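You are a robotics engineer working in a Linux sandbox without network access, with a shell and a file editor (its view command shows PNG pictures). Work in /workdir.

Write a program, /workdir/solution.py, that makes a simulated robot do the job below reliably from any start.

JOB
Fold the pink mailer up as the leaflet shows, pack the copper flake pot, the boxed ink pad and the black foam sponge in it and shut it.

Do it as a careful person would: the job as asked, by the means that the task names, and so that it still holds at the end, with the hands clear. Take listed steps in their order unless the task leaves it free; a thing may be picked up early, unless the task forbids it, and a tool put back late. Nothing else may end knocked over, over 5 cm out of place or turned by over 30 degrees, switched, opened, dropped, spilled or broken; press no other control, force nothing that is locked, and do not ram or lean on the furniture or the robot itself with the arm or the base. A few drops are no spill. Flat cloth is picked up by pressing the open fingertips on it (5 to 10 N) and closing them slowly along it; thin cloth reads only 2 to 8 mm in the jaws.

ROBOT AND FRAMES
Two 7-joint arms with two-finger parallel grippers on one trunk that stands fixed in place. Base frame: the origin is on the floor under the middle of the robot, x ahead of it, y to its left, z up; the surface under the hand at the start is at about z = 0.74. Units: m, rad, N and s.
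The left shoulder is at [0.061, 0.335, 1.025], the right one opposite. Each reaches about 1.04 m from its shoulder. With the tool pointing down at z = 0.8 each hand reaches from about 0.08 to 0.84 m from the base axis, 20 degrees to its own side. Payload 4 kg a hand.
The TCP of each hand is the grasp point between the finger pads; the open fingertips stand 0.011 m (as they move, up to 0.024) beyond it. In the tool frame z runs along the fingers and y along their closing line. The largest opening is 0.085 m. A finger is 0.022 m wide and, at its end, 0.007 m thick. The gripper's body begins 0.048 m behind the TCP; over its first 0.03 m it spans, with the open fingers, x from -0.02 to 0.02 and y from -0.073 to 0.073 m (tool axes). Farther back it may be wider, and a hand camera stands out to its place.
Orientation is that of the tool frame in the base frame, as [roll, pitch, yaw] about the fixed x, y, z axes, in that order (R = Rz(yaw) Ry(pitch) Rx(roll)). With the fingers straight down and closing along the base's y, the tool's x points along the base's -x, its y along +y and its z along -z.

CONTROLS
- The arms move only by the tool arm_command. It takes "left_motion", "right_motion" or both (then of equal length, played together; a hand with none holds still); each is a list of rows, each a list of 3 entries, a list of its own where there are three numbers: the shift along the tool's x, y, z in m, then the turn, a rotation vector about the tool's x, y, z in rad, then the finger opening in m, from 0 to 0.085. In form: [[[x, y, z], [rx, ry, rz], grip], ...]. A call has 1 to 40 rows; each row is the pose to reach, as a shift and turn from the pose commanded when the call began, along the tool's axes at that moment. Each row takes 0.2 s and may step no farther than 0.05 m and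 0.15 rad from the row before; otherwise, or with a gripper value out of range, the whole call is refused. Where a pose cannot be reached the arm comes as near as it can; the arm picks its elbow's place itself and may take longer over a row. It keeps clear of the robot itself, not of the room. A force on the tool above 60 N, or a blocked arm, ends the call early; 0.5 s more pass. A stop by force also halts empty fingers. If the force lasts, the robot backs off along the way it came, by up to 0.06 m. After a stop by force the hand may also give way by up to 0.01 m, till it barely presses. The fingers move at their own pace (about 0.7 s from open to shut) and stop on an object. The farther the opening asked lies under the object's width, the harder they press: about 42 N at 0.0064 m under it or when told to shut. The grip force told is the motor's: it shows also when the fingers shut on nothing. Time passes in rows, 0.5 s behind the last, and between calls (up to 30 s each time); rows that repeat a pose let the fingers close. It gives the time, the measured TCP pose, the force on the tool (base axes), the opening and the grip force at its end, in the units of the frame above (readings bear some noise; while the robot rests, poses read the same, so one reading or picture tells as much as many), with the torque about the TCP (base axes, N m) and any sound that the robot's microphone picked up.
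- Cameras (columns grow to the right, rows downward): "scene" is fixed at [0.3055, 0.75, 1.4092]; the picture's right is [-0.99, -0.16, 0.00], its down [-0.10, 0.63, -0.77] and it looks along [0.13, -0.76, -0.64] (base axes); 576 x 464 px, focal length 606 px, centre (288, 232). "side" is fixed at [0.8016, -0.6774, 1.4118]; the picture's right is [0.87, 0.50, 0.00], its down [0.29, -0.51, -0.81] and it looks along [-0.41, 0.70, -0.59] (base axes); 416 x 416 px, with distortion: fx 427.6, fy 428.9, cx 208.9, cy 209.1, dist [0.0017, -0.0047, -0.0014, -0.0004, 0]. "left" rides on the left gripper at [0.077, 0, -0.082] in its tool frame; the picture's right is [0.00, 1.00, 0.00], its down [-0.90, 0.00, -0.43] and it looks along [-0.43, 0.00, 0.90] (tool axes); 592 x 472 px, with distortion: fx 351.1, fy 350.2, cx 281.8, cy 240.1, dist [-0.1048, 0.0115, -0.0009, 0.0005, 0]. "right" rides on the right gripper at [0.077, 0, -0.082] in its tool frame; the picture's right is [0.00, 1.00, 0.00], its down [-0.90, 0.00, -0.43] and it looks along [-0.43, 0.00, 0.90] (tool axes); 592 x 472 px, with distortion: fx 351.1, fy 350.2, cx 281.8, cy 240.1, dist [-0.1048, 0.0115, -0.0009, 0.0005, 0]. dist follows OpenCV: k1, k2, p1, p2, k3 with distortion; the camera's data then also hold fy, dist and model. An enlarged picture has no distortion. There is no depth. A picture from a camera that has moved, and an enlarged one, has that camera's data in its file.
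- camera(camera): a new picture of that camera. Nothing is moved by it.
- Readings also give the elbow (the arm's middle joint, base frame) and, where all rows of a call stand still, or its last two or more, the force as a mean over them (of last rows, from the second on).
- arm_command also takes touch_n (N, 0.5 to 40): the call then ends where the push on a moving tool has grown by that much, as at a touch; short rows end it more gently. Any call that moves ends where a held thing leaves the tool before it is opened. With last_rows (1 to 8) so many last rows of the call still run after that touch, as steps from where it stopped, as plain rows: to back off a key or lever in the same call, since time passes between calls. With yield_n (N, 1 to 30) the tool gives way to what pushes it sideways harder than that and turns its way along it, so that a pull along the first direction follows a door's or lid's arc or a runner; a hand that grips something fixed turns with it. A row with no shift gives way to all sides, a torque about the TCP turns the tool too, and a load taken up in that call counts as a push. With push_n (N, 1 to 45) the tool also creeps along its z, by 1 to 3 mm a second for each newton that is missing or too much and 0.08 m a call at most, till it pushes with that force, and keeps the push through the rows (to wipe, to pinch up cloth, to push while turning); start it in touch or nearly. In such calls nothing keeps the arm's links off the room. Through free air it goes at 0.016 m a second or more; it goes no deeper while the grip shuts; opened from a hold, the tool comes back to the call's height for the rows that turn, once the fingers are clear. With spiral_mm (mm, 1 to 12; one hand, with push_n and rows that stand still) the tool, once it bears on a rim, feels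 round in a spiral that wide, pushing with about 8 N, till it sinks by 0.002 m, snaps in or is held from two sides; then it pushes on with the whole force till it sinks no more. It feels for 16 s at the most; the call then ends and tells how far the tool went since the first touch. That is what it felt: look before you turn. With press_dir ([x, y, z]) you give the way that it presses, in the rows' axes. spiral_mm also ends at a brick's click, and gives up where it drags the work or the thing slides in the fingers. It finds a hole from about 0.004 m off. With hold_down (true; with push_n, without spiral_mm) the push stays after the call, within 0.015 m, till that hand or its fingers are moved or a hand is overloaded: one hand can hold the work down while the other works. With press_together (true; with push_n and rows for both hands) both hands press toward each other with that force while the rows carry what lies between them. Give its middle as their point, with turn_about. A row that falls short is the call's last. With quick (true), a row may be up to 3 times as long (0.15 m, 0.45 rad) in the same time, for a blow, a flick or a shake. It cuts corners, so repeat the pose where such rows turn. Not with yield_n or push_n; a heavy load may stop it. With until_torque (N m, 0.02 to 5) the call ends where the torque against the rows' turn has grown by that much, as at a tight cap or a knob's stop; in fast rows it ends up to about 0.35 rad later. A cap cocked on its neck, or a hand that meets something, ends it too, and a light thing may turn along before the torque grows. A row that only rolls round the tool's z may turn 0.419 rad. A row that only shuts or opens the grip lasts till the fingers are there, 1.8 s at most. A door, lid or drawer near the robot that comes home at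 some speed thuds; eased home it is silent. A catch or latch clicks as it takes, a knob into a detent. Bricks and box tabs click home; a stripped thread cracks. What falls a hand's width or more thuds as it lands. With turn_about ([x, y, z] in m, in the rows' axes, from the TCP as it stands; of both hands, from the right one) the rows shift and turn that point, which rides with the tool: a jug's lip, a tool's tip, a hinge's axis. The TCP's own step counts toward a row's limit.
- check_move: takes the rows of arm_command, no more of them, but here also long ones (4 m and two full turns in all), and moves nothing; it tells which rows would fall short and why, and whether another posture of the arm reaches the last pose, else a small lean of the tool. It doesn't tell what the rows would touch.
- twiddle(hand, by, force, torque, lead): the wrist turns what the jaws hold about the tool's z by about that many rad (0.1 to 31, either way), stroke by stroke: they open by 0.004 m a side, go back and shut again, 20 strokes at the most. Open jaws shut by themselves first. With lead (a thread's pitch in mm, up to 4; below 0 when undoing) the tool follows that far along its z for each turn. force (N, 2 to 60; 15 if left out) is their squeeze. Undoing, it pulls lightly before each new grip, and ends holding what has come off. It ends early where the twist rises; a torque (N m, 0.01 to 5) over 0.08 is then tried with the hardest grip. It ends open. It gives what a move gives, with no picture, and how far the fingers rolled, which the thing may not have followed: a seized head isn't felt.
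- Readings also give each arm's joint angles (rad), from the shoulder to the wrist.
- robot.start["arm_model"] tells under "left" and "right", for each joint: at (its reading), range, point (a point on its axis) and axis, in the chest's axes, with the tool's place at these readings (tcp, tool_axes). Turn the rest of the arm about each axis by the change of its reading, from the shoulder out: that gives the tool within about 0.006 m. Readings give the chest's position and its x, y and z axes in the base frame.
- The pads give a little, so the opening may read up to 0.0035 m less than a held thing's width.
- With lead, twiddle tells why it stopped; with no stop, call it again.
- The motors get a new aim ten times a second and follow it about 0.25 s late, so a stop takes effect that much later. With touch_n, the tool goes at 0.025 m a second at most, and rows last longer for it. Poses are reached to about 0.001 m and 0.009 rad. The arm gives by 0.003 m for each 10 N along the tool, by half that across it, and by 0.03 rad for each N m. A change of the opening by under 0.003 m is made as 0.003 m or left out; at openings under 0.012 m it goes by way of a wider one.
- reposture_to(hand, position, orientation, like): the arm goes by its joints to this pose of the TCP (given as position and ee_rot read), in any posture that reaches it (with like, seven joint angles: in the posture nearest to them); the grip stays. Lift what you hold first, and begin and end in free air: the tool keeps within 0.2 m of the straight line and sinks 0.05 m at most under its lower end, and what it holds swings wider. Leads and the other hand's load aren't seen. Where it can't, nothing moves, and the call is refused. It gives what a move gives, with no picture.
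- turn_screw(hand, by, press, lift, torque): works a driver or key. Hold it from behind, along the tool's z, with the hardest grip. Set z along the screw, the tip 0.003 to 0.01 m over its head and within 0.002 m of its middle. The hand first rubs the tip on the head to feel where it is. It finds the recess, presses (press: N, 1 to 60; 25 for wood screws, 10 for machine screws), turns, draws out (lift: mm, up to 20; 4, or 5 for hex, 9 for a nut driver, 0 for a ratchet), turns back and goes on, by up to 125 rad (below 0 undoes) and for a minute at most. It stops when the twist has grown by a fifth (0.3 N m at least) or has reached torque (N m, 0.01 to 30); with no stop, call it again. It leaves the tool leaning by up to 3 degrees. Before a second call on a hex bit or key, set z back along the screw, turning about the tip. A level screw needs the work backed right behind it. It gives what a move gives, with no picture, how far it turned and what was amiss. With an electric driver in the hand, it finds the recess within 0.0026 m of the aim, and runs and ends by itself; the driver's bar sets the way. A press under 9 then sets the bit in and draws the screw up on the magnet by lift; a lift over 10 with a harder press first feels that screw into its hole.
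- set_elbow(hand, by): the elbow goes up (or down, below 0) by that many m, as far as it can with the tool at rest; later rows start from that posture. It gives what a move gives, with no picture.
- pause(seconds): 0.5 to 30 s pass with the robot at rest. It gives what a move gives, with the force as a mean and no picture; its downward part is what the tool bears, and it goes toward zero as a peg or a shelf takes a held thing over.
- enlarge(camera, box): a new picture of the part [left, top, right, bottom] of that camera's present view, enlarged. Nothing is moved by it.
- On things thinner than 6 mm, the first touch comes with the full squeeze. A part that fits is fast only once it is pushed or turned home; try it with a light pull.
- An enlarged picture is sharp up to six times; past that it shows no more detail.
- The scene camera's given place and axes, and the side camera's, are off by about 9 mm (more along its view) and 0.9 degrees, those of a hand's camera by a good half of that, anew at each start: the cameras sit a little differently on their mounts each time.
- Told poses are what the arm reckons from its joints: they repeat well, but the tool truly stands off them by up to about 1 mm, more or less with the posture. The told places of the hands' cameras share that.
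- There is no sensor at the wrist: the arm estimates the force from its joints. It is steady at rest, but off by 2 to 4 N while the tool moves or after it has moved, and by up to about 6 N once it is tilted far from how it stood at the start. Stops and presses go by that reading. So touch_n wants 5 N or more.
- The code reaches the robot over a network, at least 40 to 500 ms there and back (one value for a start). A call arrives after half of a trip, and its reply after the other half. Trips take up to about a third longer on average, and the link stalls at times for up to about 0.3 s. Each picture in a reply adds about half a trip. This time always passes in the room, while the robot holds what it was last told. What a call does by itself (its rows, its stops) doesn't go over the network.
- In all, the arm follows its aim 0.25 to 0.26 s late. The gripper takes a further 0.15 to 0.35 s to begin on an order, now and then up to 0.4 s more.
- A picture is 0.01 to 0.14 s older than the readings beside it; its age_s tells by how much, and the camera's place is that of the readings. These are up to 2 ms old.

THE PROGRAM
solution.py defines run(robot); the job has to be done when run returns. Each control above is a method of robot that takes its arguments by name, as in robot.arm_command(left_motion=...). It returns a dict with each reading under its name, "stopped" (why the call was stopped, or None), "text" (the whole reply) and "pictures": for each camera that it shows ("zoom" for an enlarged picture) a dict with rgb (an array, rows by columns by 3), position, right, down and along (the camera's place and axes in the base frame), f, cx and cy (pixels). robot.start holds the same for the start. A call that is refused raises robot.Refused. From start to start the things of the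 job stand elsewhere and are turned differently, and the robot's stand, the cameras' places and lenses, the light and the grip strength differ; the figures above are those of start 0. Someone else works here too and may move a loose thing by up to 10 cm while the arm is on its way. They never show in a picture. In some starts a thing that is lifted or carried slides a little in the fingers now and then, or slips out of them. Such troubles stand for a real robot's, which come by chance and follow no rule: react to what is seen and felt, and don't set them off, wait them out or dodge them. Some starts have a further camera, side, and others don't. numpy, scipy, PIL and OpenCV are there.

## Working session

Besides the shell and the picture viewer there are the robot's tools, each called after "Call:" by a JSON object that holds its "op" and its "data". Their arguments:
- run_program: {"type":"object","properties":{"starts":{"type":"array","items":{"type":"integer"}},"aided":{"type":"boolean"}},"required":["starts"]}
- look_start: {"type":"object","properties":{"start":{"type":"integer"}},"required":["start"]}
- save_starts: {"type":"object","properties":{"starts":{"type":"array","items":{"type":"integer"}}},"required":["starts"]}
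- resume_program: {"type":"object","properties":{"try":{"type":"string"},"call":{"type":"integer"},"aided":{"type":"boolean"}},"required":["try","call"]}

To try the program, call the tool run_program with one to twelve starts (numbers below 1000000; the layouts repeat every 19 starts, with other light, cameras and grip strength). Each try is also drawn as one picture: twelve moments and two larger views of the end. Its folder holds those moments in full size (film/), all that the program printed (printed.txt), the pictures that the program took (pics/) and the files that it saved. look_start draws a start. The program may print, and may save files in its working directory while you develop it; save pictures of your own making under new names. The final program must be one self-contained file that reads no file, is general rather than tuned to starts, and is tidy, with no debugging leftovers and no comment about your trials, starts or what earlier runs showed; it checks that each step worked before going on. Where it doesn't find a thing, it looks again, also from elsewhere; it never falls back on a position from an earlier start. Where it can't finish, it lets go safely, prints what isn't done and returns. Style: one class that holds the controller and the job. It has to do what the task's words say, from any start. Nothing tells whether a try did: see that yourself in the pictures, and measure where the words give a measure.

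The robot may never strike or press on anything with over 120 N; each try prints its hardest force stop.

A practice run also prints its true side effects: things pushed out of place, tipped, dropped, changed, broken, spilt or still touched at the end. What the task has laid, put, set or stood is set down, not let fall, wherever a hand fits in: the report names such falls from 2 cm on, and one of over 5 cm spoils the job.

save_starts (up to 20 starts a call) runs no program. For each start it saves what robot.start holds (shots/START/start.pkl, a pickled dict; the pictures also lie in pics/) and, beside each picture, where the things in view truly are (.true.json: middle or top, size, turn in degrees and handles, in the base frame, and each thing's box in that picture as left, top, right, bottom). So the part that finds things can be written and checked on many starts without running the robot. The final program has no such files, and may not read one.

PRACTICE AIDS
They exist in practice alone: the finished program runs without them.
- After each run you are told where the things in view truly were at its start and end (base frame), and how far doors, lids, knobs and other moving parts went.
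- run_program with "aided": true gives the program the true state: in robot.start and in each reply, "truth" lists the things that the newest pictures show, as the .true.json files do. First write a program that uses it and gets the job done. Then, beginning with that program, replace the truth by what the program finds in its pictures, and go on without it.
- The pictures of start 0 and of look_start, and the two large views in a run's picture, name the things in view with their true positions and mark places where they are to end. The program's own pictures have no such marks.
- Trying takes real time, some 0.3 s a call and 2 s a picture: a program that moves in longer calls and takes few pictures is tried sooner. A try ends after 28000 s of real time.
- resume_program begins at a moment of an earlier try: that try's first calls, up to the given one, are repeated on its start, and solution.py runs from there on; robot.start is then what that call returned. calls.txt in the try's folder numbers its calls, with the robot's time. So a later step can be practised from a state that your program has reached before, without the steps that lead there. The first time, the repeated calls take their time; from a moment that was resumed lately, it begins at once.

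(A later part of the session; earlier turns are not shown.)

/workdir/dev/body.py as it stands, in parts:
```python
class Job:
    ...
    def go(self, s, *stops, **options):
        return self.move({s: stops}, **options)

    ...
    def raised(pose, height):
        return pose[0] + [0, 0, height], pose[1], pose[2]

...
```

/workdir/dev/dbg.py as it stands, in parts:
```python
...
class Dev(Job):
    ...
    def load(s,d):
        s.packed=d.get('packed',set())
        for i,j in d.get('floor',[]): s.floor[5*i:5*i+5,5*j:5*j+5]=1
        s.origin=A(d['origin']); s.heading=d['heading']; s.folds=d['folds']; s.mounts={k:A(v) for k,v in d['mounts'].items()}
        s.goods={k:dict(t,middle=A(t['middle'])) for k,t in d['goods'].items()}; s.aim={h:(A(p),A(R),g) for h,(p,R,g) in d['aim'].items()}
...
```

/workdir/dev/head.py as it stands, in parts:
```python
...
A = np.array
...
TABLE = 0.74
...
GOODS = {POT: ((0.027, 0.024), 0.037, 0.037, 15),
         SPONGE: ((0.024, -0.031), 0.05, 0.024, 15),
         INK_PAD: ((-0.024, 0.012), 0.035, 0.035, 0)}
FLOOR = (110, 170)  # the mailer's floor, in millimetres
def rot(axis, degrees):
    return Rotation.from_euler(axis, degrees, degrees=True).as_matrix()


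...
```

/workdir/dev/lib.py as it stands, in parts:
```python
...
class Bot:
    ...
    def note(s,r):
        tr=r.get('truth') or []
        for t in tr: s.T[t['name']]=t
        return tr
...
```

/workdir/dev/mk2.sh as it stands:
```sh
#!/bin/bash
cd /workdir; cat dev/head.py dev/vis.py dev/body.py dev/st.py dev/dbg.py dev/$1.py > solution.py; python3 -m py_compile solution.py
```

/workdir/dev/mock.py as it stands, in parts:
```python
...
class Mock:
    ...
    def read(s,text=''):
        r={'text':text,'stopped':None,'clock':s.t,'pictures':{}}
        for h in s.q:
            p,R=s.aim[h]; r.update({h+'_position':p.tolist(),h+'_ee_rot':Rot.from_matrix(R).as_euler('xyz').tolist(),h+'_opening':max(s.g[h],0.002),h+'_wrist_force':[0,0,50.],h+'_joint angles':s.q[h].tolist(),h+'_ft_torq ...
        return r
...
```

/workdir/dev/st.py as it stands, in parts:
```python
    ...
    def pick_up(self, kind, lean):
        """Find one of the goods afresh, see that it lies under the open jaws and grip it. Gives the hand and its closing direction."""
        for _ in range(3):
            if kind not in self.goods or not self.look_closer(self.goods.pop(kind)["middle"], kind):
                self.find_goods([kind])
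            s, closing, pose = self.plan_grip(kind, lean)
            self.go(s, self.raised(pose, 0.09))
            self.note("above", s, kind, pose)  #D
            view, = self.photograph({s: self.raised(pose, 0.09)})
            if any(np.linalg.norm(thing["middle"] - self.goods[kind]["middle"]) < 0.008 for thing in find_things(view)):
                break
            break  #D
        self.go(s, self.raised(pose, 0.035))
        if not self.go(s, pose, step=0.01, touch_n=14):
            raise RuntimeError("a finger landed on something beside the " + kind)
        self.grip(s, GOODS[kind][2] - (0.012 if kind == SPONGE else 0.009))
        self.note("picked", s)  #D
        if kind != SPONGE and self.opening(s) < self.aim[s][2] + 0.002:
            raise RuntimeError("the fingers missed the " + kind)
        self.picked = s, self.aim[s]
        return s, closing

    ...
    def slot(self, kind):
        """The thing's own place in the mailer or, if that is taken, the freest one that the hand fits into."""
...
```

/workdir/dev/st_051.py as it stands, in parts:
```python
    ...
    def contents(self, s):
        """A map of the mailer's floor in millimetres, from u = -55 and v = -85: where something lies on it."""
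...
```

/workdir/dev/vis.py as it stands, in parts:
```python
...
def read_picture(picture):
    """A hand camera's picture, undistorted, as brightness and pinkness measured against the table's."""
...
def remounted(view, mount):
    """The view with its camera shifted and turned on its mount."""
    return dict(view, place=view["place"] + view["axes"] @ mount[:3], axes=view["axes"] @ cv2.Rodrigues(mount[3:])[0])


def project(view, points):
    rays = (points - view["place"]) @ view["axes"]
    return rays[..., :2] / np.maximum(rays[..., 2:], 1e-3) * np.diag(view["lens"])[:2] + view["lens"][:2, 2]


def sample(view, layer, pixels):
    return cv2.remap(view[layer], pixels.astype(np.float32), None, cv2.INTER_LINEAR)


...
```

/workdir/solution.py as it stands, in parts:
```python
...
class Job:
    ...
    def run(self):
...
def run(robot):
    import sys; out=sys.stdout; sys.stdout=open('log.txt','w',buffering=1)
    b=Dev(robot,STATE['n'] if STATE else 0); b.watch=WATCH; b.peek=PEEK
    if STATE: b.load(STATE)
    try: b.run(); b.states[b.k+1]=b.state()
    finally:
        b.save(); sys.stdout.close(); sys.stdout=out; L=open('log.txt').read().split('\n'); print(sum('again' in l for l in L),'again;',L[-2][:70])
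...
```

Call:
{"op": "run_program", "data": {"starts": [2,5,8,13], "aided": true}}

```text
start 2: the program ran to its end; ended at 119 s after 93 calls; force stops 0; side effects: none; picture: runs/072_start2/film.png
truly, at the start (base frame, m): pink mailer middle [0.55, -0.003, 0.741], turned -101.0 degrees; copper flake pot middle [0.427, 0.214, 0.756], turned -142.0 degrees; pink mailer inside top [0.554, -0.004, 0.743], turned -101.0 degrees; boxed ink pad middle [0.495, -0.313, 0.751], turned -121.0 degrees; black foam sponge middle [0.571, -0.321, 0.749]; pink mailer left outer wall middle [0.573, 0.12, 0.741], turned to -0.0 degrees (shut 90.0, open 0.0); pink mailer left front ear middle [0.486, 0.126, 0.741], turned to -0.0 degrees (shut 90.0, open 0.0); pink mailer left wall top middle [0.58, 0.154, 0.741], turned to 0.0 degrees (shut 90.0, open 0.0); pink mailer left inner wall middle [0.586, 0.188, 0.741], turned to 0.0 degrees (shut 90.0, open 0.0); pink mailer front wall middle [0.464, 0.014, 0.741], turned to 0.0 degrees (shut 90.0, open 0.0); pink mailer left back ear middle [0.656, 0.094, 0.741], turned to 0.0 degrees (shut 90.0, open 0.0); pink mailer back wall middle [0.636, -0.019, 0.741], turned to -0.0 degrees (shut 90.0, open 0.0); pink mailer right inner wall middle [0.513, -0.194, 0.741], turned to 0.0 degrees (shut 90.0, open 0.0); pink mailer right wall top middle [0.52, -0.16, 0.741], turned to 0.0 degrees (shut 90.0, open 0.0); pink mailer left lid wing middle [0.741, 0.068, 0.741], turned to 0.0 degrees (shut 90.0, open 0.0); pink mailer right outer wall middle [0.526, -0.126, 0.741], turned to -0.0 degrees (shut 90.0, open 0.0)
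truly, at the end (base frame, m): pink mailer middle [0.55, -0.003, 0.741], turned -101.0 degrees; copper flake pot middle [0.427, 0.214, 0.756], turned -142.0 degrees; pink mailer inside top [0.554, -0.004, 0.743], turned -101.0 degrees; boxed ink pad middle [0.495, -0.313, 0.751], turned -121.0 degrees; black foam sponge middle [0.571, -0.321, 0.749]; pink mailer right inner wall middle [0.513, -0.194, 0.741], turned to 0.0 degrees (shut 90.0, open 0.0); pink mailer right wall top middle [0.52, -0.16, 0.741], turned to 0.0 degrees (shut 90.0, open 0.0); pink mailer left inner wall middle [0.586, 0.188, 0.741], turned to 0.0 degrees (shut 90.0, open 0.0); pink mailer left front ear middle [0.486, 0.126, 0.741], turned to -0.0 degrees (shut 90.0, open 0.0); pink mailer right outer wall middle [0.526, -0.126, 0.741], turned to -0.0 degrees (shut 90.0, open 0.0); pink mailer right front ear middle [0.443, -0.1, 0.741], turned to -0.0 degrees (shut 90.0, open 0.0); pink mailer left wall top middle [0.58, 0.154, 0.741], turned to 0.0 degrees (shut 90.0, open 0.0); pink mailer left outer wall middle [0.573, 0.12, 0.741], turned to -0.0 degrees (shut 90.0, open 0.0); pink mailer right back ear middle [0.613, -0.132, 0.741], turned to 0.0 degrees (shut 90.0, open 0.0); pink mailer front wall middle [0.464, 0.014, 0.741], turned to 0.0 degrees (shut 90.0, open 0.0)
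truly, parts that move: pink mailer left outer wall turns from 90 (shut) to 0 (open) degrees: -0 at the start, -0 to -0 on the way, -0 at the end; pink mailer left front ear turns from 90 (shut) to 0 (open) degrees: -0 at the start, -0 to -0 on the way, -0 at the end; pink mailer left wall top turns from 90 (shut) to 0 (open) degrees: 0 at the start, 0 to 0 on the way, 0 at the end; pink mailer left inner wall turns from 90 (shut) to 0 (open) degrees: 0 at the start, 0 to 0 on the way, 0 at the end; pink mailer front wall turns from 90 (shut) to 0 (open) degrees: 0 at the start, 0 to 0 on the way, 0 at the end; pink mailer left back ear turns from 90 (shut) to 0 (open) degrees: 0 at the start, 0 to 0 on the way, 0 at the end; pink mailer back wall turns from 90 (shut) to 0 (open) degrees: -0 at the start, -0 to -0 on the way, -0 at the end; pink mailer right inner wall turns from 90 (shut) to 0 (open) degrees: 0 at the start, 0 to 0 on the way, 0 at the end
0 again; The mailer is folded, packed and shut.

start 5: the program ran to its end; ended at 127 s after 94 calls; force stops 0; side effects: none; picture: runs/072_start5/film.png
truly, at the start (base frame, m): pink mailer middle [0.49, 0.059, 0.741], turned -66.0 degrees; copper flake pot middle [0.413, 0.369, 0.756], turned 44.0 degrees; pink mailer inside top [0.494, 0.061, 0.743], turned -66.0 degrees; boxed ink pad middle [0.415, -0.223, 0.751], turned 173.0 degrees; black foam sponge middle [0.549, -0.234, 0.749]; pink mailer left lid wing middle [0.607, 0.226, 0.741], turned to 0.0 degrees (shut 90.0, open 0.0); pink mailer left back ear middle [0.522, 0.199, 0.741], turned to 0.0 degrees (shut 90.0, open 0.0); pink mailer left inner wall middle [0.411, 0.236, 0.741], turned to 0.0 degrees (shut 90.0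, open 0.0); pink mailer left wall top middle [0.425, 0.205, 0.741], turned to 0.0 degrees (shut 90.0, open 0.0); pink mailer left outer wall middle [0.439, 0.173, 0.741], turned to -0.0 degrees (shut 90.0, open 0.0); pink mailer right inner wall middle [0.57, -0.118, 0.741], turned to 0.0 degrees (shut 90.0, open 0.0); pink mailer right wall top middle [0.556, -0.087, 0.741], turned to 0.0 degrees (shut 90.0, open 0.0); pink mailer lid middle [0.65, 0.13, 0.741], turned to -0.0 degrees (shut 90.0, open 0.0); pink mailer right front ear middle [0.458, -0.081, 0.741], turned to -0.0 degrees (shut 90.0, open 0.0); pink mailer back wall middle [0.571, 0.095, 0.741], turned to -0.0 degrees (shut 90.0, open 0.0); pink mailer right outer wall middle [0.541, -0.055, 0.741], turned to -0.0 degrees (shut 90.0, open 0.0)
truly, at the end (base frame, m): pink mailer middle [0.49, 0.059, 0.741], turned -66.0 degrees; copper flake pot middle [0.413, 0.369, 0.756], turned 44.0 degrees; pink mailer inside top [0.494, 0.061, 0.743], turned -66.0 degrees; boxed ink pad middle [0.415, -0.223, 0.751], turned 173.0 degrees; black foam sponge middle [0.549, -0.234, 0.749]; pink mailer left inner wall middle [0.411, 0.236, 0.741], turned to 0.0 degrees (shut 90.0, open 0.0); pink mailer left wall top middle [0.425, 0.205, 0.741], turned to 0.0 degrees (shut 90.0, open 0.0); pink mailer left outer wall middle [0.439, 0.173, 0.741], turned to -0.0 degrees (shut 90.0, open 0.0); pink mailer left back ear middle [0.522, 0.199, 0.741], turned to 0.0 degrees (shut 90.0, open 0.0); pink mailer left lid wing middle [0.607, 0.226, 0.741], turned to 0.0 degrees (shut 90.0, open 0.0); pink mailer left front ear middle [0.364, 0.128, 0.741], turned to -0.0 degrees (shut 90.0, open 0.0); pink mailer right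 front ear middle [0.458, -0.081, 0.741], turned to -0.0 degrees (shut 90.0, open 0.0); pink mailer right inner wall middle [0.57, -0.118, 0.741], turned to 0.0 degrees (shut 90.0, open 0.0); pink mailer back wall middle [0.571, 0.095, 0.741], turned to -0.0 degrees (shut 90.0, open 0.0); pink mailer right wall top middle [0.556, -0.087, 0.741], turned to 0.0 degrees (shut 90.0, open 0.0); pink mailer lid middle [0.65, 0.13, 0.741], turned to -0.0 degrees (shut 90.0, open 0.0)
truly, parts that move: pink mailer left lid wing turns from 90 (shut) to 0 (open) degrees: 0 at the start, 0 to 0 on the way, 0 at the end; pink mailer left back ear turns from 90 (shut) to 0 (open) degrees: 0 at the start, 0 to 0 on the way, 0 at the end; pink mailer left inner wall turns from 90 (shut) to 0 (open) degrees: 0 at the start, 0 to 0 on the way, 0 at the end; pink mailer left wall top turns from 90 (shut) to 0 (open) degrees: 0 at the start, 0 to 0 on the way, 0 at the end; pink mailer left outer wall turns from 90 (shut) to 0 (open) degrees: -0 at the start, -0 to -0 on the way, -0 at the end; pink mailer right inner wall turns from 90 (shut) to 0 (open) degrees: 0 at the start, 0 to 0 on the way, 0 at the end; pink mailer right wall top turns from 90 (shut) to 0 (open) degrees: 0 at the start, 0 to 0 on the way, 0 at the end; pink mailer lid turns from 90 (shut) to 0 (open) degrees: -0 at the start, -0 to -0 on the way, -0 at the end
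0 again; The mailer is folded, packed and shut.

start 8: the program ran to its end; ended at 150 s after 95 calls; force stops 0; side effects: none; picture: runs/072_start8/film.png
truly, at the start (base frame, m): pink mailer middle [0.376, 0.015, 0.741], turned -89.0 degrees; copper flake pot middle [0.301, 0.36, 0.756], turned 168.0 degrees; pink mailer inside top [0.38, 0.015, 0.743], turned -89.0 degrees; boxed ink pad middle [0.312, -0.302, 0.751], turned -135.0 degrees; black foam sponge middle [0.442, -0.252, 0.749]; pink mailer right inner wall middle [0.381, -0.179, 0.741], turned to 0.0 degrees (shut 90.0, open 0.0); pink mailer right back ear middle [0.466, -0.098, 0.741], turned to 0.0 degrees (shut 90.0, open 0.0); pink mailer right wall top middle [0.38, -0.145, 0.741], turned to 0.0 degrees (shut 90.0, open 0.0); pink mailer right lid wing middle [0.554, -0.086, 0.741], turned to 0.0 degrees (shut 90.0, open 0.0); pink mailer right outer wall middle [0.379, -0.11, 0.741], turned to -0.0 degrees (shut 90.0, open 0.0); pink mailer left back ear middle [0.46, 0.132, 0.741], turned to 0.0 degrees (shut 90.0, open 0.0); pink mailer left wall top middle [0.372, 0.175, 0.741], turned to 0.0 degrees (shut 90.0, open 0.0); pink mailer left outer wall middle [0.373, 0.14, 0.741], turned to -0.0 degrees (shut 90.0, open 0.0); pink mailer left inner wall middle [0.371, 0.209, 0.741], turned to 0.0 degrees (shut 90.0, open 0.0); pink mailer right front ear middle [0.292, -0.102, 0.741], turned to -0.0 degrees (shut 90.0, open 0.0); pink mailer left lid wing middle [0.548, 0.125, 0.741], turned to 0.0 degrees (shut 90.0, open 0.0)
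truly, at the end (base frame, m): pink mailer middle [0.376, 0.015, 0.741], turned -89.0 degrees; copper flake pot middle [0.301, 0.36, 0.756], turned 168.0 degrees; pink mailer inside top [0.38, 0.015, 0.743], turned -89.0 degrees; boxed ink pad middle [0.312, -0.302, 0.751], turned -135.0 degrees; black foam sponge middle [0.442, -0.252, 0.749]; pink mailer left inner wall middle [0.371, 0.209, 0.741], turned to 0.0 degrees (shut 90.0, open 0.0); pink mailer right inner wall middle [0.381, -0.179, 0.741], turned to 0.0 degrees (shut 90.0, open 0.0); pink mailer left wall top middle [0.372, 0.175, 0.741], turned to 0.0 degrees (shut 90.0, open 0.0); pink mailer right wall top middle [0.38, -0.145, 0.741], turned to 0.0 degrees (shut 90.0, open 0.0); pink mailer left outer wall middle [0.373, 0.14, 0.741], turned to -0.0 degrees (shut 90.0, open 0.0); pink mailer left back ear middle [0.46, 0.132, 0.741], turned to 0.0 degrees (shut 90.0, open 0.0); pink mailer right outer wall middle [0.379, -0.11, 0.741], turned to -0.0 degrees (shut 90.0, open 0.0); pink mailer right back ear middle [0.466, -0.098, 0.741], turned to 0.0 degrees (shut 90.0, open 0.0); pink mailer left front ear middle [0.287, 0.128, 0.741], turned to -0.0 degrees (shut 90.0, open 0.0); pink mailer left lid wing middle [0.548, 0.125, 0.741], turned to 0.0 degrees (shut 90.0, open 0.0); pink mailer right front ear middle [0.292, -0.102, 0.741], turned to -0.0 degrees (shut 90.0, open 0.0)
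truly, parts that move: pink mailer right inner wall turns from 90 (shut) to 0 (open) degrees: 0 at the start, 0 to 0 on the way, 0 at the end; pink mailer right back ear turns from 90 (shut) to 0 (open) degrees: 0 at the start, 0 to 0 on the way, 0 at the end; pink mailer right wall top turns from 90 (shut) to 0 (open) degrees: 0 at the start, 0 to 0 on the way, 0 at the end; pink mailer right lid wing turns from 90 (shut) to 0 (open) degrees: 0 at the start, 0 to 0 on the way, 0 at the end; pink mailer right outer wall turns from 90 (shut) to 0 (open) degrees: -0 at the start, -0 to -0 on the way, -0 at the end; pink mailer left back ear turns from 90 (shut) to 0 (open) degrees: 0 at the start, 0 to 0 on the way, 0 at the end; pink mailer left wall top turns from 90 (shut) to 0 (open) degrees: 0 at the start, 0 to 0 on the way, 0 at the end; pink mailer left outer wall turns from 90 (shut) to 0 (open) degrees: -0 at the start, -0 to -0 on the way, -0 at the end
0 again; The mailer is folded, packed and shut.

start 13: the program ran to its end; ended at 135 s after 94 calls; force stops 0; side effects: none; picture: runs/072_start13/film.png
truly, at the start (base frame, m): pink mailer middle [0.547, -0.021, 0.741], turned -63.0 degrees; copper flake pot middle [0.484, 0.289, 0.756], turned 144.0 degrees; pink mailer inside top [0.55, -0.02, 0.743], turned -63.0 degrees; boxed ink pad middle [0.433, -0.337, 0.751], turned -65.0 degrees; black foam sponge middle [0.526, -0.303, 0.749]; pink mailer left inner wall middle [0.459, 0.152, 0.741], turned to 0.0 degrees (shut 90.0, open 0.0); pink mailer left wall top middle [0.475, 0.122, 0.741], turned to 0.0 degrees (shut 90.0, open 0.0); pink mailer left back ear middle [0.572, 0.12, 0.741], turned to 0.0 degrees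 (shut 90.0, open 0.0); pink mailer left outer wall middle [0.49, 0.09, 0.741], turned to -0.0 degrees (shut 90.0, open 0.0); pink mailer left lid wing middle [0.656, 0.151, 0.741], turned to 0.0 degrees (shut 90.0, open 0.0); pink mailer left front ear middle [0.418, 0.043, 0.741], turned to -0.0 degrees (shut 90.0, open 0.0); pink mailer back wall middle [0.625, 0.018, 0.741], turned to -0.0 degrees (shut 90.0, open 0.0); pink mailer right front ear middle [0.521, -0.163, 0.741], turned to -0.0 degrees (shut 90.0, open 0.0); pink mailer right inner wall middle [0.634, -0.195, 0.741], turned to 0.0 degrees (shut 90.0, open 0.0); pink mailer right wall top middle [0.618, -0.164, 0.741], turned to 0.0 degrees (shut 90.0, open 0.0); pink mailer lid middle [0.702, 0.057, 0.741], turned to -0.0 degrees (shut 90.0, open 0.0)
truly, at the end (base frame, m): pink mailer middle [0.547, -0.021, 0.741], turned -63.0 degrees; copper flake pot middle [0.484, 0.289, 0.756], turned 144.0 degrees; pink mailer inside top [0.55, -0.02, 0.743], turned -63.0 degrees; boxed ink pad middle [0.433, -0.337, 0.751], turned -65.0 degrees; black foam sponge middle [0.526, -0.303, 0.749]; pink mailer left inner wall middle [0.459, 0.152, 0.741], turned to 0.0 degrees (shut 90.0, open 0.0); pink mailer right front ear middle [0.521, -0.163, 0.741], turned to -0.0 degrees (shut 90.0, open 0.0); pink mailer left wall top middle [0.475, 0.122, 0.741], turned to 0.0 degrees (shut 90.0, open 0.0); pink mailer right inner wall middle [0.634, -0.195, 0.741], turned to 0.0 degrees (shut 90.0, open 0.0); pink mailer left outer wall middle [0.49, 0.09, 0.741], turned to -0.0 degrees (shut 90.0, open 0.0); pink mailer right wall top middle [0.618, -0.164, 0.741], turned to 0.0 degrees (shut 90.0, open 0.0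); pink mailer left back ear middle [0.572, 0.12, 0.741], turned to 0.0 degrees (shut 90.0, open 0.0); pink mailer right outer wall middle [0.603, -0.133, 0.741], turned to -0.0 degrees (shut 90.0, open 0.0); pink mailer front wall middle [0.468, -0.061, 0.741], turned to 0.0 degrees (shut 90.0, open 0.0); pink mailer left lid wing middle [0.656, 0.151, 0.741], turned to 0.0 degrees (shut 90.0, open 0.0); pink mailer left front ear middle [0.418, 0.043, 0.741], turned to -0.0 degrees (shut 90.0, open 0.0)
truly, parts that move: pink mailer left inner wall turns from 90 (shut) to 0 (open) degrees: 0 at the start, 0 to 0 on the way, 0 at the end; pink mailer left wall top turns from 90 (shut) to 0 (open) degrees: 0 at the start, 0 to 0 on the way, 0 at the end; pink mailer left back ear turns from 90 (shut) to 0 (open) degrees: 0 at the start, 0 to 0 on the way, 0 at the end; pink mailer left outer wall turns from 90 (shut) to 0 (open) degrees: -0 at the start, -0 to -0 on the way, -0 at the end; pink mailer left lid wing turns from 90 (shut) to 0 (open) degrees: 0 at the start, 0 to 0 on the way, 0 at the end; pink mailer left front ear turns from 90 (shut) to 0 (open) degrees: -0 at the start, -0 to -0 on the way, -0 at the end; pink mailer back wall turns from 90 (shut) to 0 (open) degrees: -0 at the start, -0 to -0 on the way, -0 at the end; pink mailer right front ear turns from 90 (shut) to 0 (open) degrees: -0 at the start, -0 to -0 on the way, -0 at the end
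0 again; The mailer is folded, packed and shut.
```

```bash
cd /workdir && for r in runs/072*; do echo $r; grep above $r/log.txt | sed 's/  above #[0-9]* //' | paste - - - | tr -d "'" | cut -c1-200; done
```

```text
runs/072_start13
coppe 0.09 [(coppe, [1 1])]	coppe 0.06 []	coppe 0.04 []
coppe 0.09 [(coppe, [5 3])]	coppe 0.06 [(coppe, [7 4])]	coppe 0.04 []
black 0.09 [(black, [-0 1]), (boxed, [-93 -29])]	black 0.06 [(boxed, [-93 -29])]	black 0.04 []
black 0.09 [(black, [-0 5]), (boxed, [-94 -29])]	black 0.06 [(black, [0 6]), (black, [-93 -18])]	black 0.04 [(black, [0 8]), (black, [-88 -9])]
boxed 0.09 [(black, [90 37]), (boxed, [1 1])]	boxed 0.06 [(black, [90 34]), (boxed, [-2 3])]	boxed 0.04 [(coppe, [90 34])]
runs/072_start2
coppe 0.09 [(coppe, [-1 3])]	coppe 0.06 []	coppe 0.04 []
coppe 0.09 [(coppe, [2 1])]	coppe 0.06 []	coppe 0.04 []
black 0.09 [(black, [1 2])]	black 0.06 []	black 0.04 []
black 0.09 [(black, [2 2]), (coppe, [-63 13])]	black 0.06 [(black, [2 2])]	black 0.04 []
boxed 0.09 [(boxed, [-3 1])]	boxed 0.06 []	boxed 0.04 []
runs/072_start5
coppe 0.09 [(coppe, [5 2])]	coppe 0.06 []	coppe 0.04 []
coppe 0.09 [(coppe, [3 0])]	coppe 0.06 [(coppe, [7 4])]	coppe 0.04 []
black 0.09 [(black, [-0 3])]	black 0.06 []	black 0.04 []
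black 0.09 [(black, [1 3])]	black 0.06 [(black, [-1 3])]	black 0.04 []
boxed 0.09 [(black, [131 -9]), (boxed, [-0 -1])]	boxed 0.06 [(boxed, [-0 1])]	boxed 0.04 []
runs/072_start8
coppe 0.09 [(coppe, [2 3])]	coppe 0.06 []	coppe 0.04 []
coppe 0.09 [(coppe, [-9 -1])]	coppe 0.06 [(coppe, [-7 1])]	coppe 0.04 []
black 0.09 [(black, [-0 5]), (coppe, [-125 -43])]	black 0.06 [(coppe, [-125 -43])]	black 0.04 []
black 0.09 [(black, [-1 4]), (black, [-124 -42])]	black 0.06 [(black, [-0 3]), (black, [-119 -23])]	black 0.04 []
boxed 0.09 [(black, [116 48]), (boxed, [-3 1])]	boxed 0.06 []	boxed 0.04 []
```

View /workdir/runs/072_start8/sheet0.jpg

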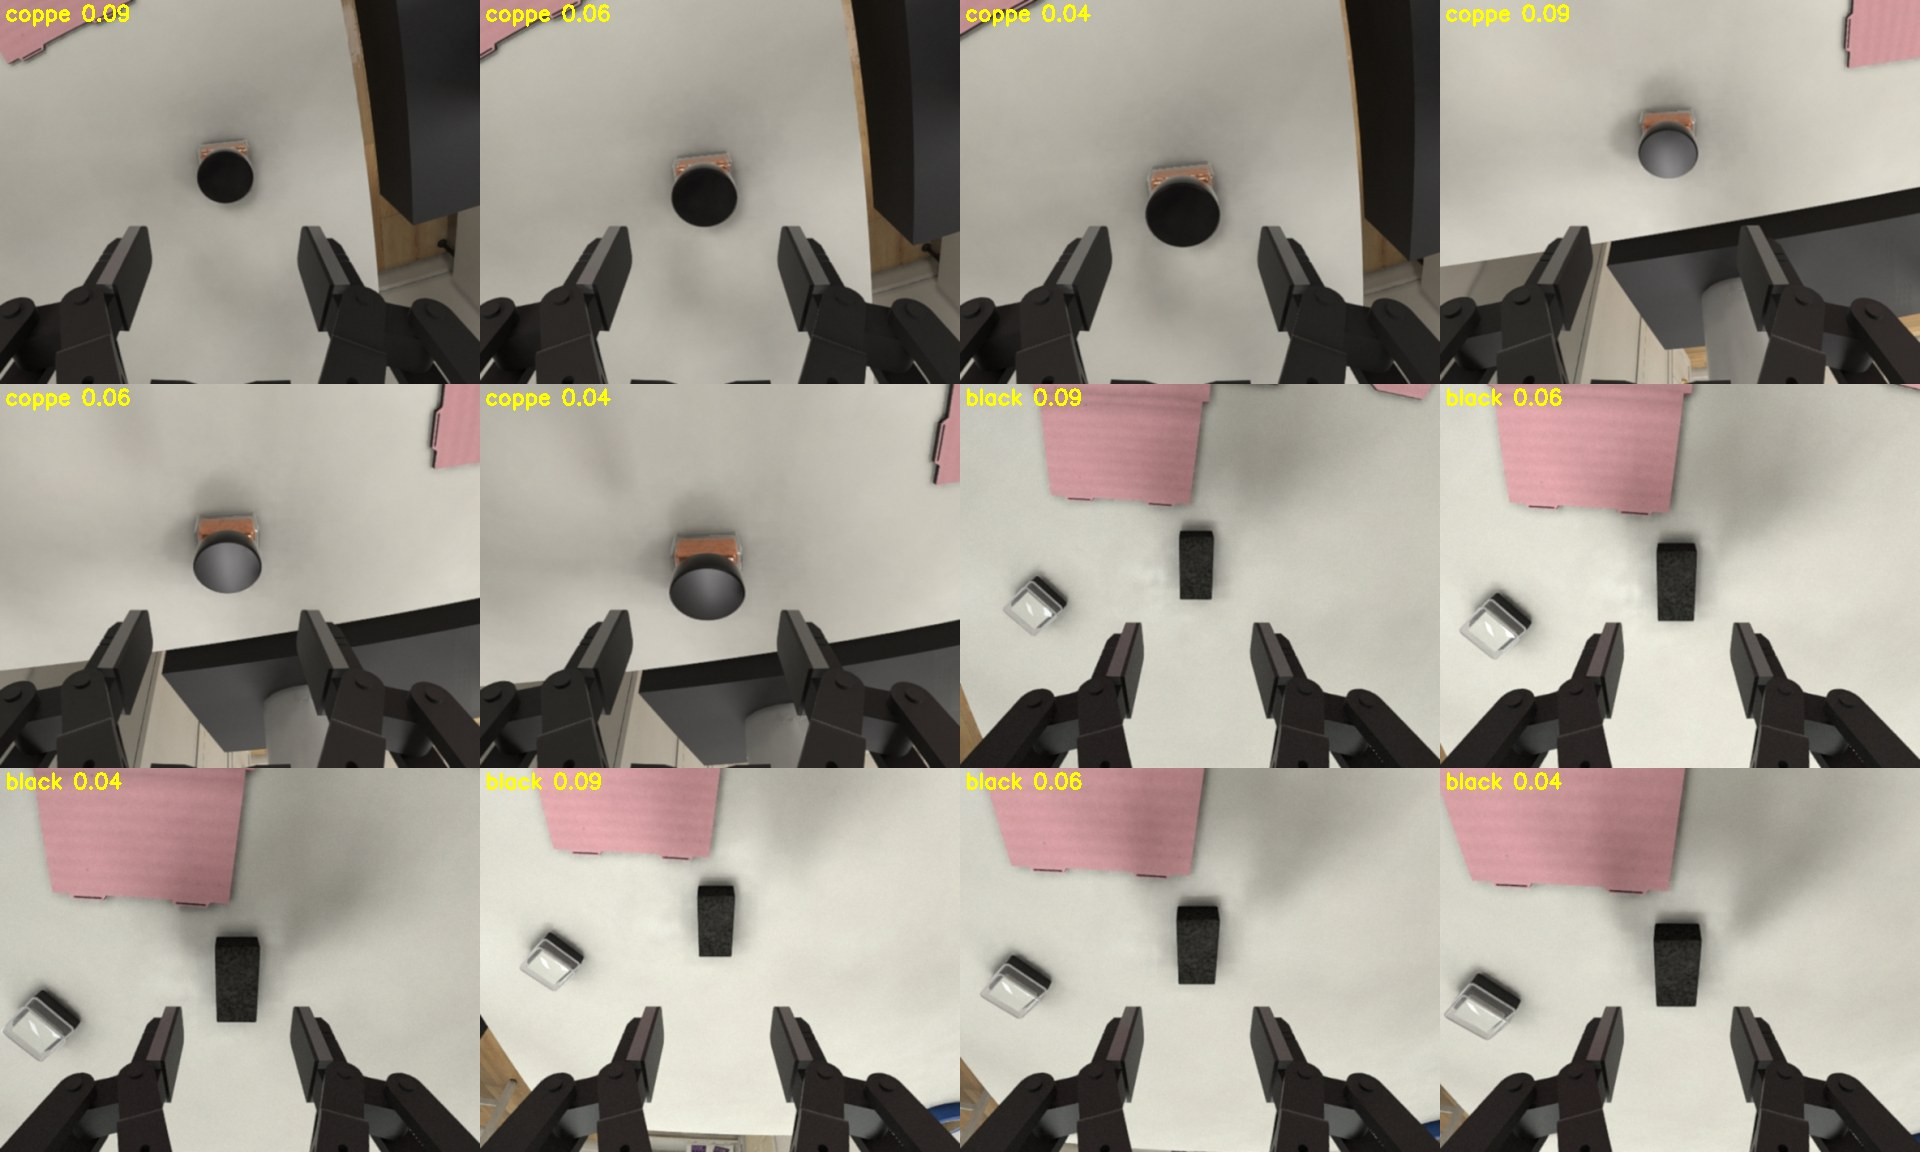

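```bash
cd /workdir && python3 - <<'E'
p='dev/st.py'; t=open(p).read()
t=t.replace('''            self.go(s, self.raised(pose, 0.09))
            self.note("above", s, kind, pose)  #D
''','').replace('''            break  #D
''','').replace('["middle"]) < 0.008 for thing','["middle"]) < 0.012 for thing')
open(p,'w').write(t)
E
cat > tmp/v9.py <<'E'
import pickle
exec(''.join(open('/workdir/dev/%s.py'%n).read() for n in('head','vis','body','st')))
out=pickle.load(open('/workdir/tmp/contents.pkl','rb')); prev={}
R={}
for d,k,p,m,v,T in out:
    view=remounted(read_picture(dict(p,rgb=cv2.imdecode(p['rgb'],1))),m)
    grid=np.dstack([*(np.indices(FLOOR)-A(FLOOR)[:,None,None]/2)/1000,np.full(FLOOR,0.02)]); px=project(view,A([*v[:2],TABLE])+grid@rot('z',v[2]).T)
    ins=[a for a,c in T.items() if np.abs(rot('z',v[2]).T[:2,:2]@(A(c[:2])-v[:2])).max()<0.09]
    pink=sample(view,'pink',px); fl=cv2.morphologyEx(((pink<0.75*np.median(pink))&(sample(view,'clear',px)>.99)).astype(np.float32),cv2.MORPH_OPEN,np.ones((7,7)))
    J=Job.__new__(Job); J.floor=fl
    nxt=[a for a in GOODS if a not in ins]
    s=''
    if nxt:
        sp,cr=J.slot(nxt[0]); s='%s%s%s'%(nxt[0][:2],np.round((sp[:2]-GOODS[nxt[0]][0])*1000).astype(int).tolist(),'!' if cr else '')
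    R.setdefault(d,[]).append('%d:+%d %s'%(len(ins),fl.sum()-prev.get(d,0),s)); prev[d]=fl.sum()
for d,r in R.items(): print(d.split('/')[-1],' | '.join(r))
E
python3 tmp/v9.py
```

```text
065_start1 1:+1090 bl[-1, 0] | 2:+1311 bo[0, 0] | 3:+1450 
065_start11 1:+1124 bl[-1, 0] | 2:+1349 bo[0, 0] | 3:+1338 
065_start13 1:+1116 bl[-1, 0] | 2:+1277 bo[0, 0] | 3:+1484 
065_start16 1:+1104 bl[-1, 0] | 2:+1269 bo[0, 0] | 3:+1422 
065_start17 1:+1060 bl[-1, 0] | 2:+1268 bo[0, 0] | 3:+1441 
065_start18 1:+1024 bl[-1, 0] | 2:+1230 bo[0, 0] | 3:+1497 
065_start2 1:+1116 bl[-1, 0] | 2:+1237 bo[0, 0] | 2:+58 bo[0, 0] | 2:+35 bo[0, 0] | 3:+1490 
065_start4 1:+1139 bl[-1, 0] | 2:+1199 bo[0, 0] | 3:+1583 
065_start5 1:+1062 bl[-1, 0] | 2:+1403 bo[0, 0] | 3:+1430 
065_start6 0:+0 co[0, 0] | 1:+1153 bl[-1, 0] | 2:+1369 bo[0, 0] | 3:+1477 
065_start9 1:+1145 bl[-1, 0] | 2:+1278 bo[0, 0] | 3:+1494 
069_start19 1:+1074 bl[-1, 0] | 2:+1308 bo[0, 0] | 3:+1482 
069_start20 1:+1094 bl[-1, 0] | 2:+1273 bo[0, 0] | 3:+1504 
069_start21 1:+1075 bl[-1, 0] | 2:+1245 bo[0, 0] | 3:+1508 
069_start22 1:+1098 bl[-1, 0] | 2:+1268 bo[0, 0] | 3:+1430 
069_start23 1:+1208 bl[-1, 0] | 2:+1203 bo[0, 0] | 2:+-6 bo[0, 0] | 3:+1477 
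069_start26 1:+1034 bl[-1, 0] | 2:+949 bo[0, 0] | 3:+1423 
069_start27 1:+1151 bl[-1, 0] | 2:+1306 bo[0, 0] | 3:+1498 
069_start29 1:+1115 bl[-1, 0] | 2:+1302 bo[0, 0] | 3:+1486 
069_start31 1:+1122 bl[-1, 0] | 2:+1281 bo[0, 0] | 2:+24 bo[0, 0] | 3:+1515 
069_start33 1:+1095 bl[-1, 0] | 2:+1347 bo[0, 0] | 3:+1413 
069_start34 1:+1131 bl[-1, 0] | 2:+1201 bo[0, 0] | 3:+1396 
069_start36 1:+1115 bl[-1, 0] | 2:+1357 bo[0, 0] | 3:+1430 
071_start38 1:+1155 bl[-1, 0] | 2:+1272 bo[0, 0] | 3:+1402 
071_start43 1:+1045 bl[-1, 0] | 2:+1312 bo[0, 0] | 3:+1421 
071_start44 1:+1049 bl[-1, 0] | 2:+1356 bo[0, 0] | 3:+1408 
071_start45 1:+1107 bl[-1, 0] | 2:+1194 bo[0, 0] | 3:+1566 
071_start47 0:+0 co[0, 0] | 1:+1186 bl[-1, 0] | 2:+1157 bo[0, 0] | 3:+1494 
071_start48 1:+1142 bl[-1, 0] | 2:+1177 bo[0, 0] | 3:+1492 
071_start49 1:+597 bl[-1, 0] | 1:+-6 bl[-1, 0] | 1:+8 bl[-1, 0] | 1:+44 bl[-1, 0]
071_start50 1:+1116 bl[-1, 0] | 2:+1260 bo[0, 0] | 3:+1564 
071_start51 1:+1068 bl[-1, 0] | 2:+1297 bo[0, 0] | 3:+1366 
071_start52 1:+1078 bl[-1, 0] | 2:+1354 bo[0, 0] | 3:+1430 
071_start54 1:+1064 bl[-1, 0] | 2:+1329 bo[0, 0] | 3:+1393 
071_start56 1:+1053 bl[-1, 0] | 2:+1304 bo[0, 0] | 3:+1516 
```

```bash
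cd /workdir && cat > dev/final.py <<'E'
import py_compile,re
R=lambda n:open('/workdir/dev/%s.py'%n).read().strip('\n')
doc='''"""Fold the pink mailer, pack the pot, the sponge and the ink pad in it, and shut it.

The hands' cameras fit a model of the blank to its pink outline, which gives its
place and the angle of every crease. One hand holds the card while the other
folds it, far enough past square that it springs back to square. Every step is
measured afterwards and done again if it fell short.
"""
'''
t=doc+R('head')+'\n\n\n'+R('vis')+'\n\n\n'+R('body')+'\n\n'+R('st')+'\n\n\ndef run(robot):\n    Job(robot).run()\n'
t=''.join(l for l in t.splitlines(True) if not l.rstrip().endswith('#D'))
assert 'note(' not in t and 'truth' not in t
open('/workdir/solution.py','w').write(t); py_compile.compile('/workdir/solution.py',doraise=True); print(len(t.splitlines()),'lines; longest',max(map(len,t.splitlines())))
E
tail -5 dev/head.py; head -5 dev/vis.py; python3 dev/final.py; python3 -m pyflakes solution.py; python3 -m pycodestyle --max-line-length=150 solution.py | head; awk 'length>120' solution.py | wc -l; which black yapf autopep8 ruff
```

```text
    """How far the fingertips' foremost corner stands out from their middle along way."""
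    x, y, z = turn.T @ way
    return 0.011 * abs(x) + max((grip / 2 + 0.004) * abs(y), (grip / 2 + 0.0067) * abs(y) - 0.001 * z)


SLABS = {name: A([[u, v, z] for z in (0, CARD) for u, v in panel[3]]) for name, panel in PANELS.items()}
SLAB_STARTS = np.cumsum([0] + [len(slab) for slab in SLABS.values()])


def mailer_corners(x, y, heading, folds):
1141 lines; longest 143
35
python3.13: No module named pyflakes
python3.13: No module named pycodestyle
which: no black in (/usr/local/sbin:/usr/local/bin:/usr/sbin:/usr/bin:/sbin:/bin)
which: no yapf in (/usr/local/sbin:/usr/local/bin:/usr/sbin:/usr/bin:/sbin:/bin)
which: no autopep8 in (/usr/local/sbin:/usr/local/bin:/usr/sbin:/usr/bin:/sbin:/bin)
which: no ruff in (/usr/local/sbin:/usr/local/bin:/usr/sbin:/usr/bin:/sbin:/bin)
```

```bash
cd /workdir && cp solution.py tmp/before.py && for f in head vis body st; do awk -v f=$f 'length>120{print f":"NR":"$0}' dev/$f.py; done
```

```text
vis:73:    Gives a function that tells how far a changed view and corners miss those edges, and how many points should have been seen.
vis:145:        total += np.vdot(mask, view["votes"]) * (200 * np.linalg.norm(view["place"] - corners[0]) / view["lens"][0, 0]) ** 2
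vis:151:    choices = [{name: angle} for name in ("lid", "tuck", ("wing", LEFT), ("wing", RIGHT)) for angle in range(0, 101, 10)]
vis:153:    choices += [{("outer", s): outer, ("top", s): top, ("inner", s): inner} for s in HAND for outer, top, inner in sides]
vis:167:    light, pink, tint, clear = (plan(view, layer, corner, shape, cell, 0.015) for layer in ("light", "pink", "tint", "clear"))
vis:168:    card = cv2.dilate(cv2.morphologyEx((pink > 0.14).astype(np.uint8), cv2.MORPH_OPEN, np.ones((15, 15))), np.ones((9, 9))) > 0
vis:171:    marks = ((cv2.Canny(shade, 22, 45, L2gradient=True) > 0) | (light < -1.1)) & ~card & (cv2.erode(clear, np.ones((9, 9))) > 0.99)
body:55:            return [(aim[1].T @ (place - aim[0])).tolist(), Rotation.from_matrix(aim[1].T @ turn).as_rotvec().tolist(), float(grip)]
body:91:                self.aim[s] = (*self.measured(s), paths[s][min(row, len(paths[s])) - 1][2] if s in paths else before[s][2])
body:116:        return [self.raised(self.aim[s], max(0.0, 1.0 - self.aim[s][0][2])), (A([0.42, s * 0.36, 1.02]), tool(s, 90), self.aim[s][2])]
body:135:                self.go(s, self.raised(self.aim[s], max(0.0, 0.87 - self.aim[s][0][2])), self.raised(pose, 0.1), step=0.02)
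body:187:        return *self.at(frame @ (A([*uv, CARD / 2]) - gap * z) + shift, frame @ np.c_[np.cross(y, z), y, z], 0.0)[:2], grip
body:268:        guesses = [{**self.folds, **{name: self.folds[name] + share * (fold - self.folds[name]) for name, fold in dict(expected).items()}}
body:274:            views = self.photograph({s: self.viewpoint(middle, tool(s, 90, lean, back), distance) for s in sides}, via=True)
body:281:                fits += [self.fit_mailer(views, search_mailer(views, self.origin[:2], folds, headings), folds) for folds in guesses[:2]]
body:317:        for row in (None, (0.37,), (0.57,), (0.3, 0.3, 0.38), (0.5, 0.3, 0.38), (0.65, 0.3, 0.38), (0.4, 0.5, 0.38), (0.6, 0.5, 0.38)):
body:322:            for thing in sorted((thing for view in views for thing in find_things(view)), key=lambda thing: thing["middle"][0]):
st:14:        others = [good["middle"] for name, good in self.goods.items() if name != kind] + list(corners[corners[:, 2] > TABLE + 0.02, :2])
st:29:        """Find one of the goods afresh, see that it lies under the open jaws and grip it. Gives the hand and its closing direction."""
st:65:                 and all(np.linalg.norm(spot - good["middle"]) > 0.11 for name, good in self.goods.items() if name != kind)]
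st:90:        view, = self.photograph({LEFT: self.viewpoint(self.origin + self.axes @ [-0.01, 0, 0], tool(LEFT, 90, out=13), 0.37)})
st:108:        fits = (u > length / 2 - 0.046) & (u < (0.049 - length / 2 if lean else -0.01)) & (np.abs(v) < 0.046 - width / 2)
st:116:        pose = self.over_thing((self.origin + self.axes @ spot)[:2], CARD, self.heading + 90, lean, width, self.aim[s][2])
st:161:            way_in = [self.against([u, v, z], [0, 0, -1], turn, 0.0) for u, z in ((-0.135, 0.04), (-0.133, 0.0005), (-0.112, 0.0005))]
st:167:        """Which hand pushes the front wall, where along it and how tilted, and the pose of the hand that holds the base."""
st:173:            if self.reaches({-s: [self.upright_over(-s, hold, 0.14), self.raised(hold, 0.04), hold], s: lift + way_in + arc[::3]}):
st:199:        self.origin = self.origin - 0.045 * (np.cos(np.radians(self.folds["front"])) - np.cos(np.radians(fold))) * self.axes[:, 0]
st:277:        self.go(s, self.raised(self.drawn_back(pose(first), 0.06), 0.03), self.drawn_back(pose(first), 0.06), pose(first))
st:321:        """Sweep the flat side s up and over until the jaws are astride it; the other hand tips the blank to let a finger under."""
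st:325:        arc += [self.side_finger(s, self.side_spot(s, 50 + 38 * k, 25 + 25 * k), 52 + 6 * k, 0.012 + 0.045 * k) for k in np.linspace(0, 1, 10)]
st:415:            return self.at(lid @ [0.183, s * (0.082 + aside), min(inward, 0) + grip / 2 - 0.001] + corner, turn, grip if grip > 0.012 else 0.0)
st:448:                       for (frame, shift), distance in ((panel_frame("tuck", folds), on_tuck), (panel_frame("lid", folds), -on_lid)))
st:450:        lean, grip = min(np.degrees(np.arctan2(-span[2], span[0])), np.interp(lid, [5, 35], [0, 20])), np.linalg.norm(span)
st:461:        stages = [(ajar, slack - 14, 0.02), (ajar + 4, slack + 8, 0.02), (ajar + 8, 70, 0.02), (max(ajar + 8, 18), 75, 0.02),
st:480:        yield "crease the front wall", partial(self.push_front, 30, 170), {"front": 82, **{("front ear", s): -29 for s in HAND}}
```

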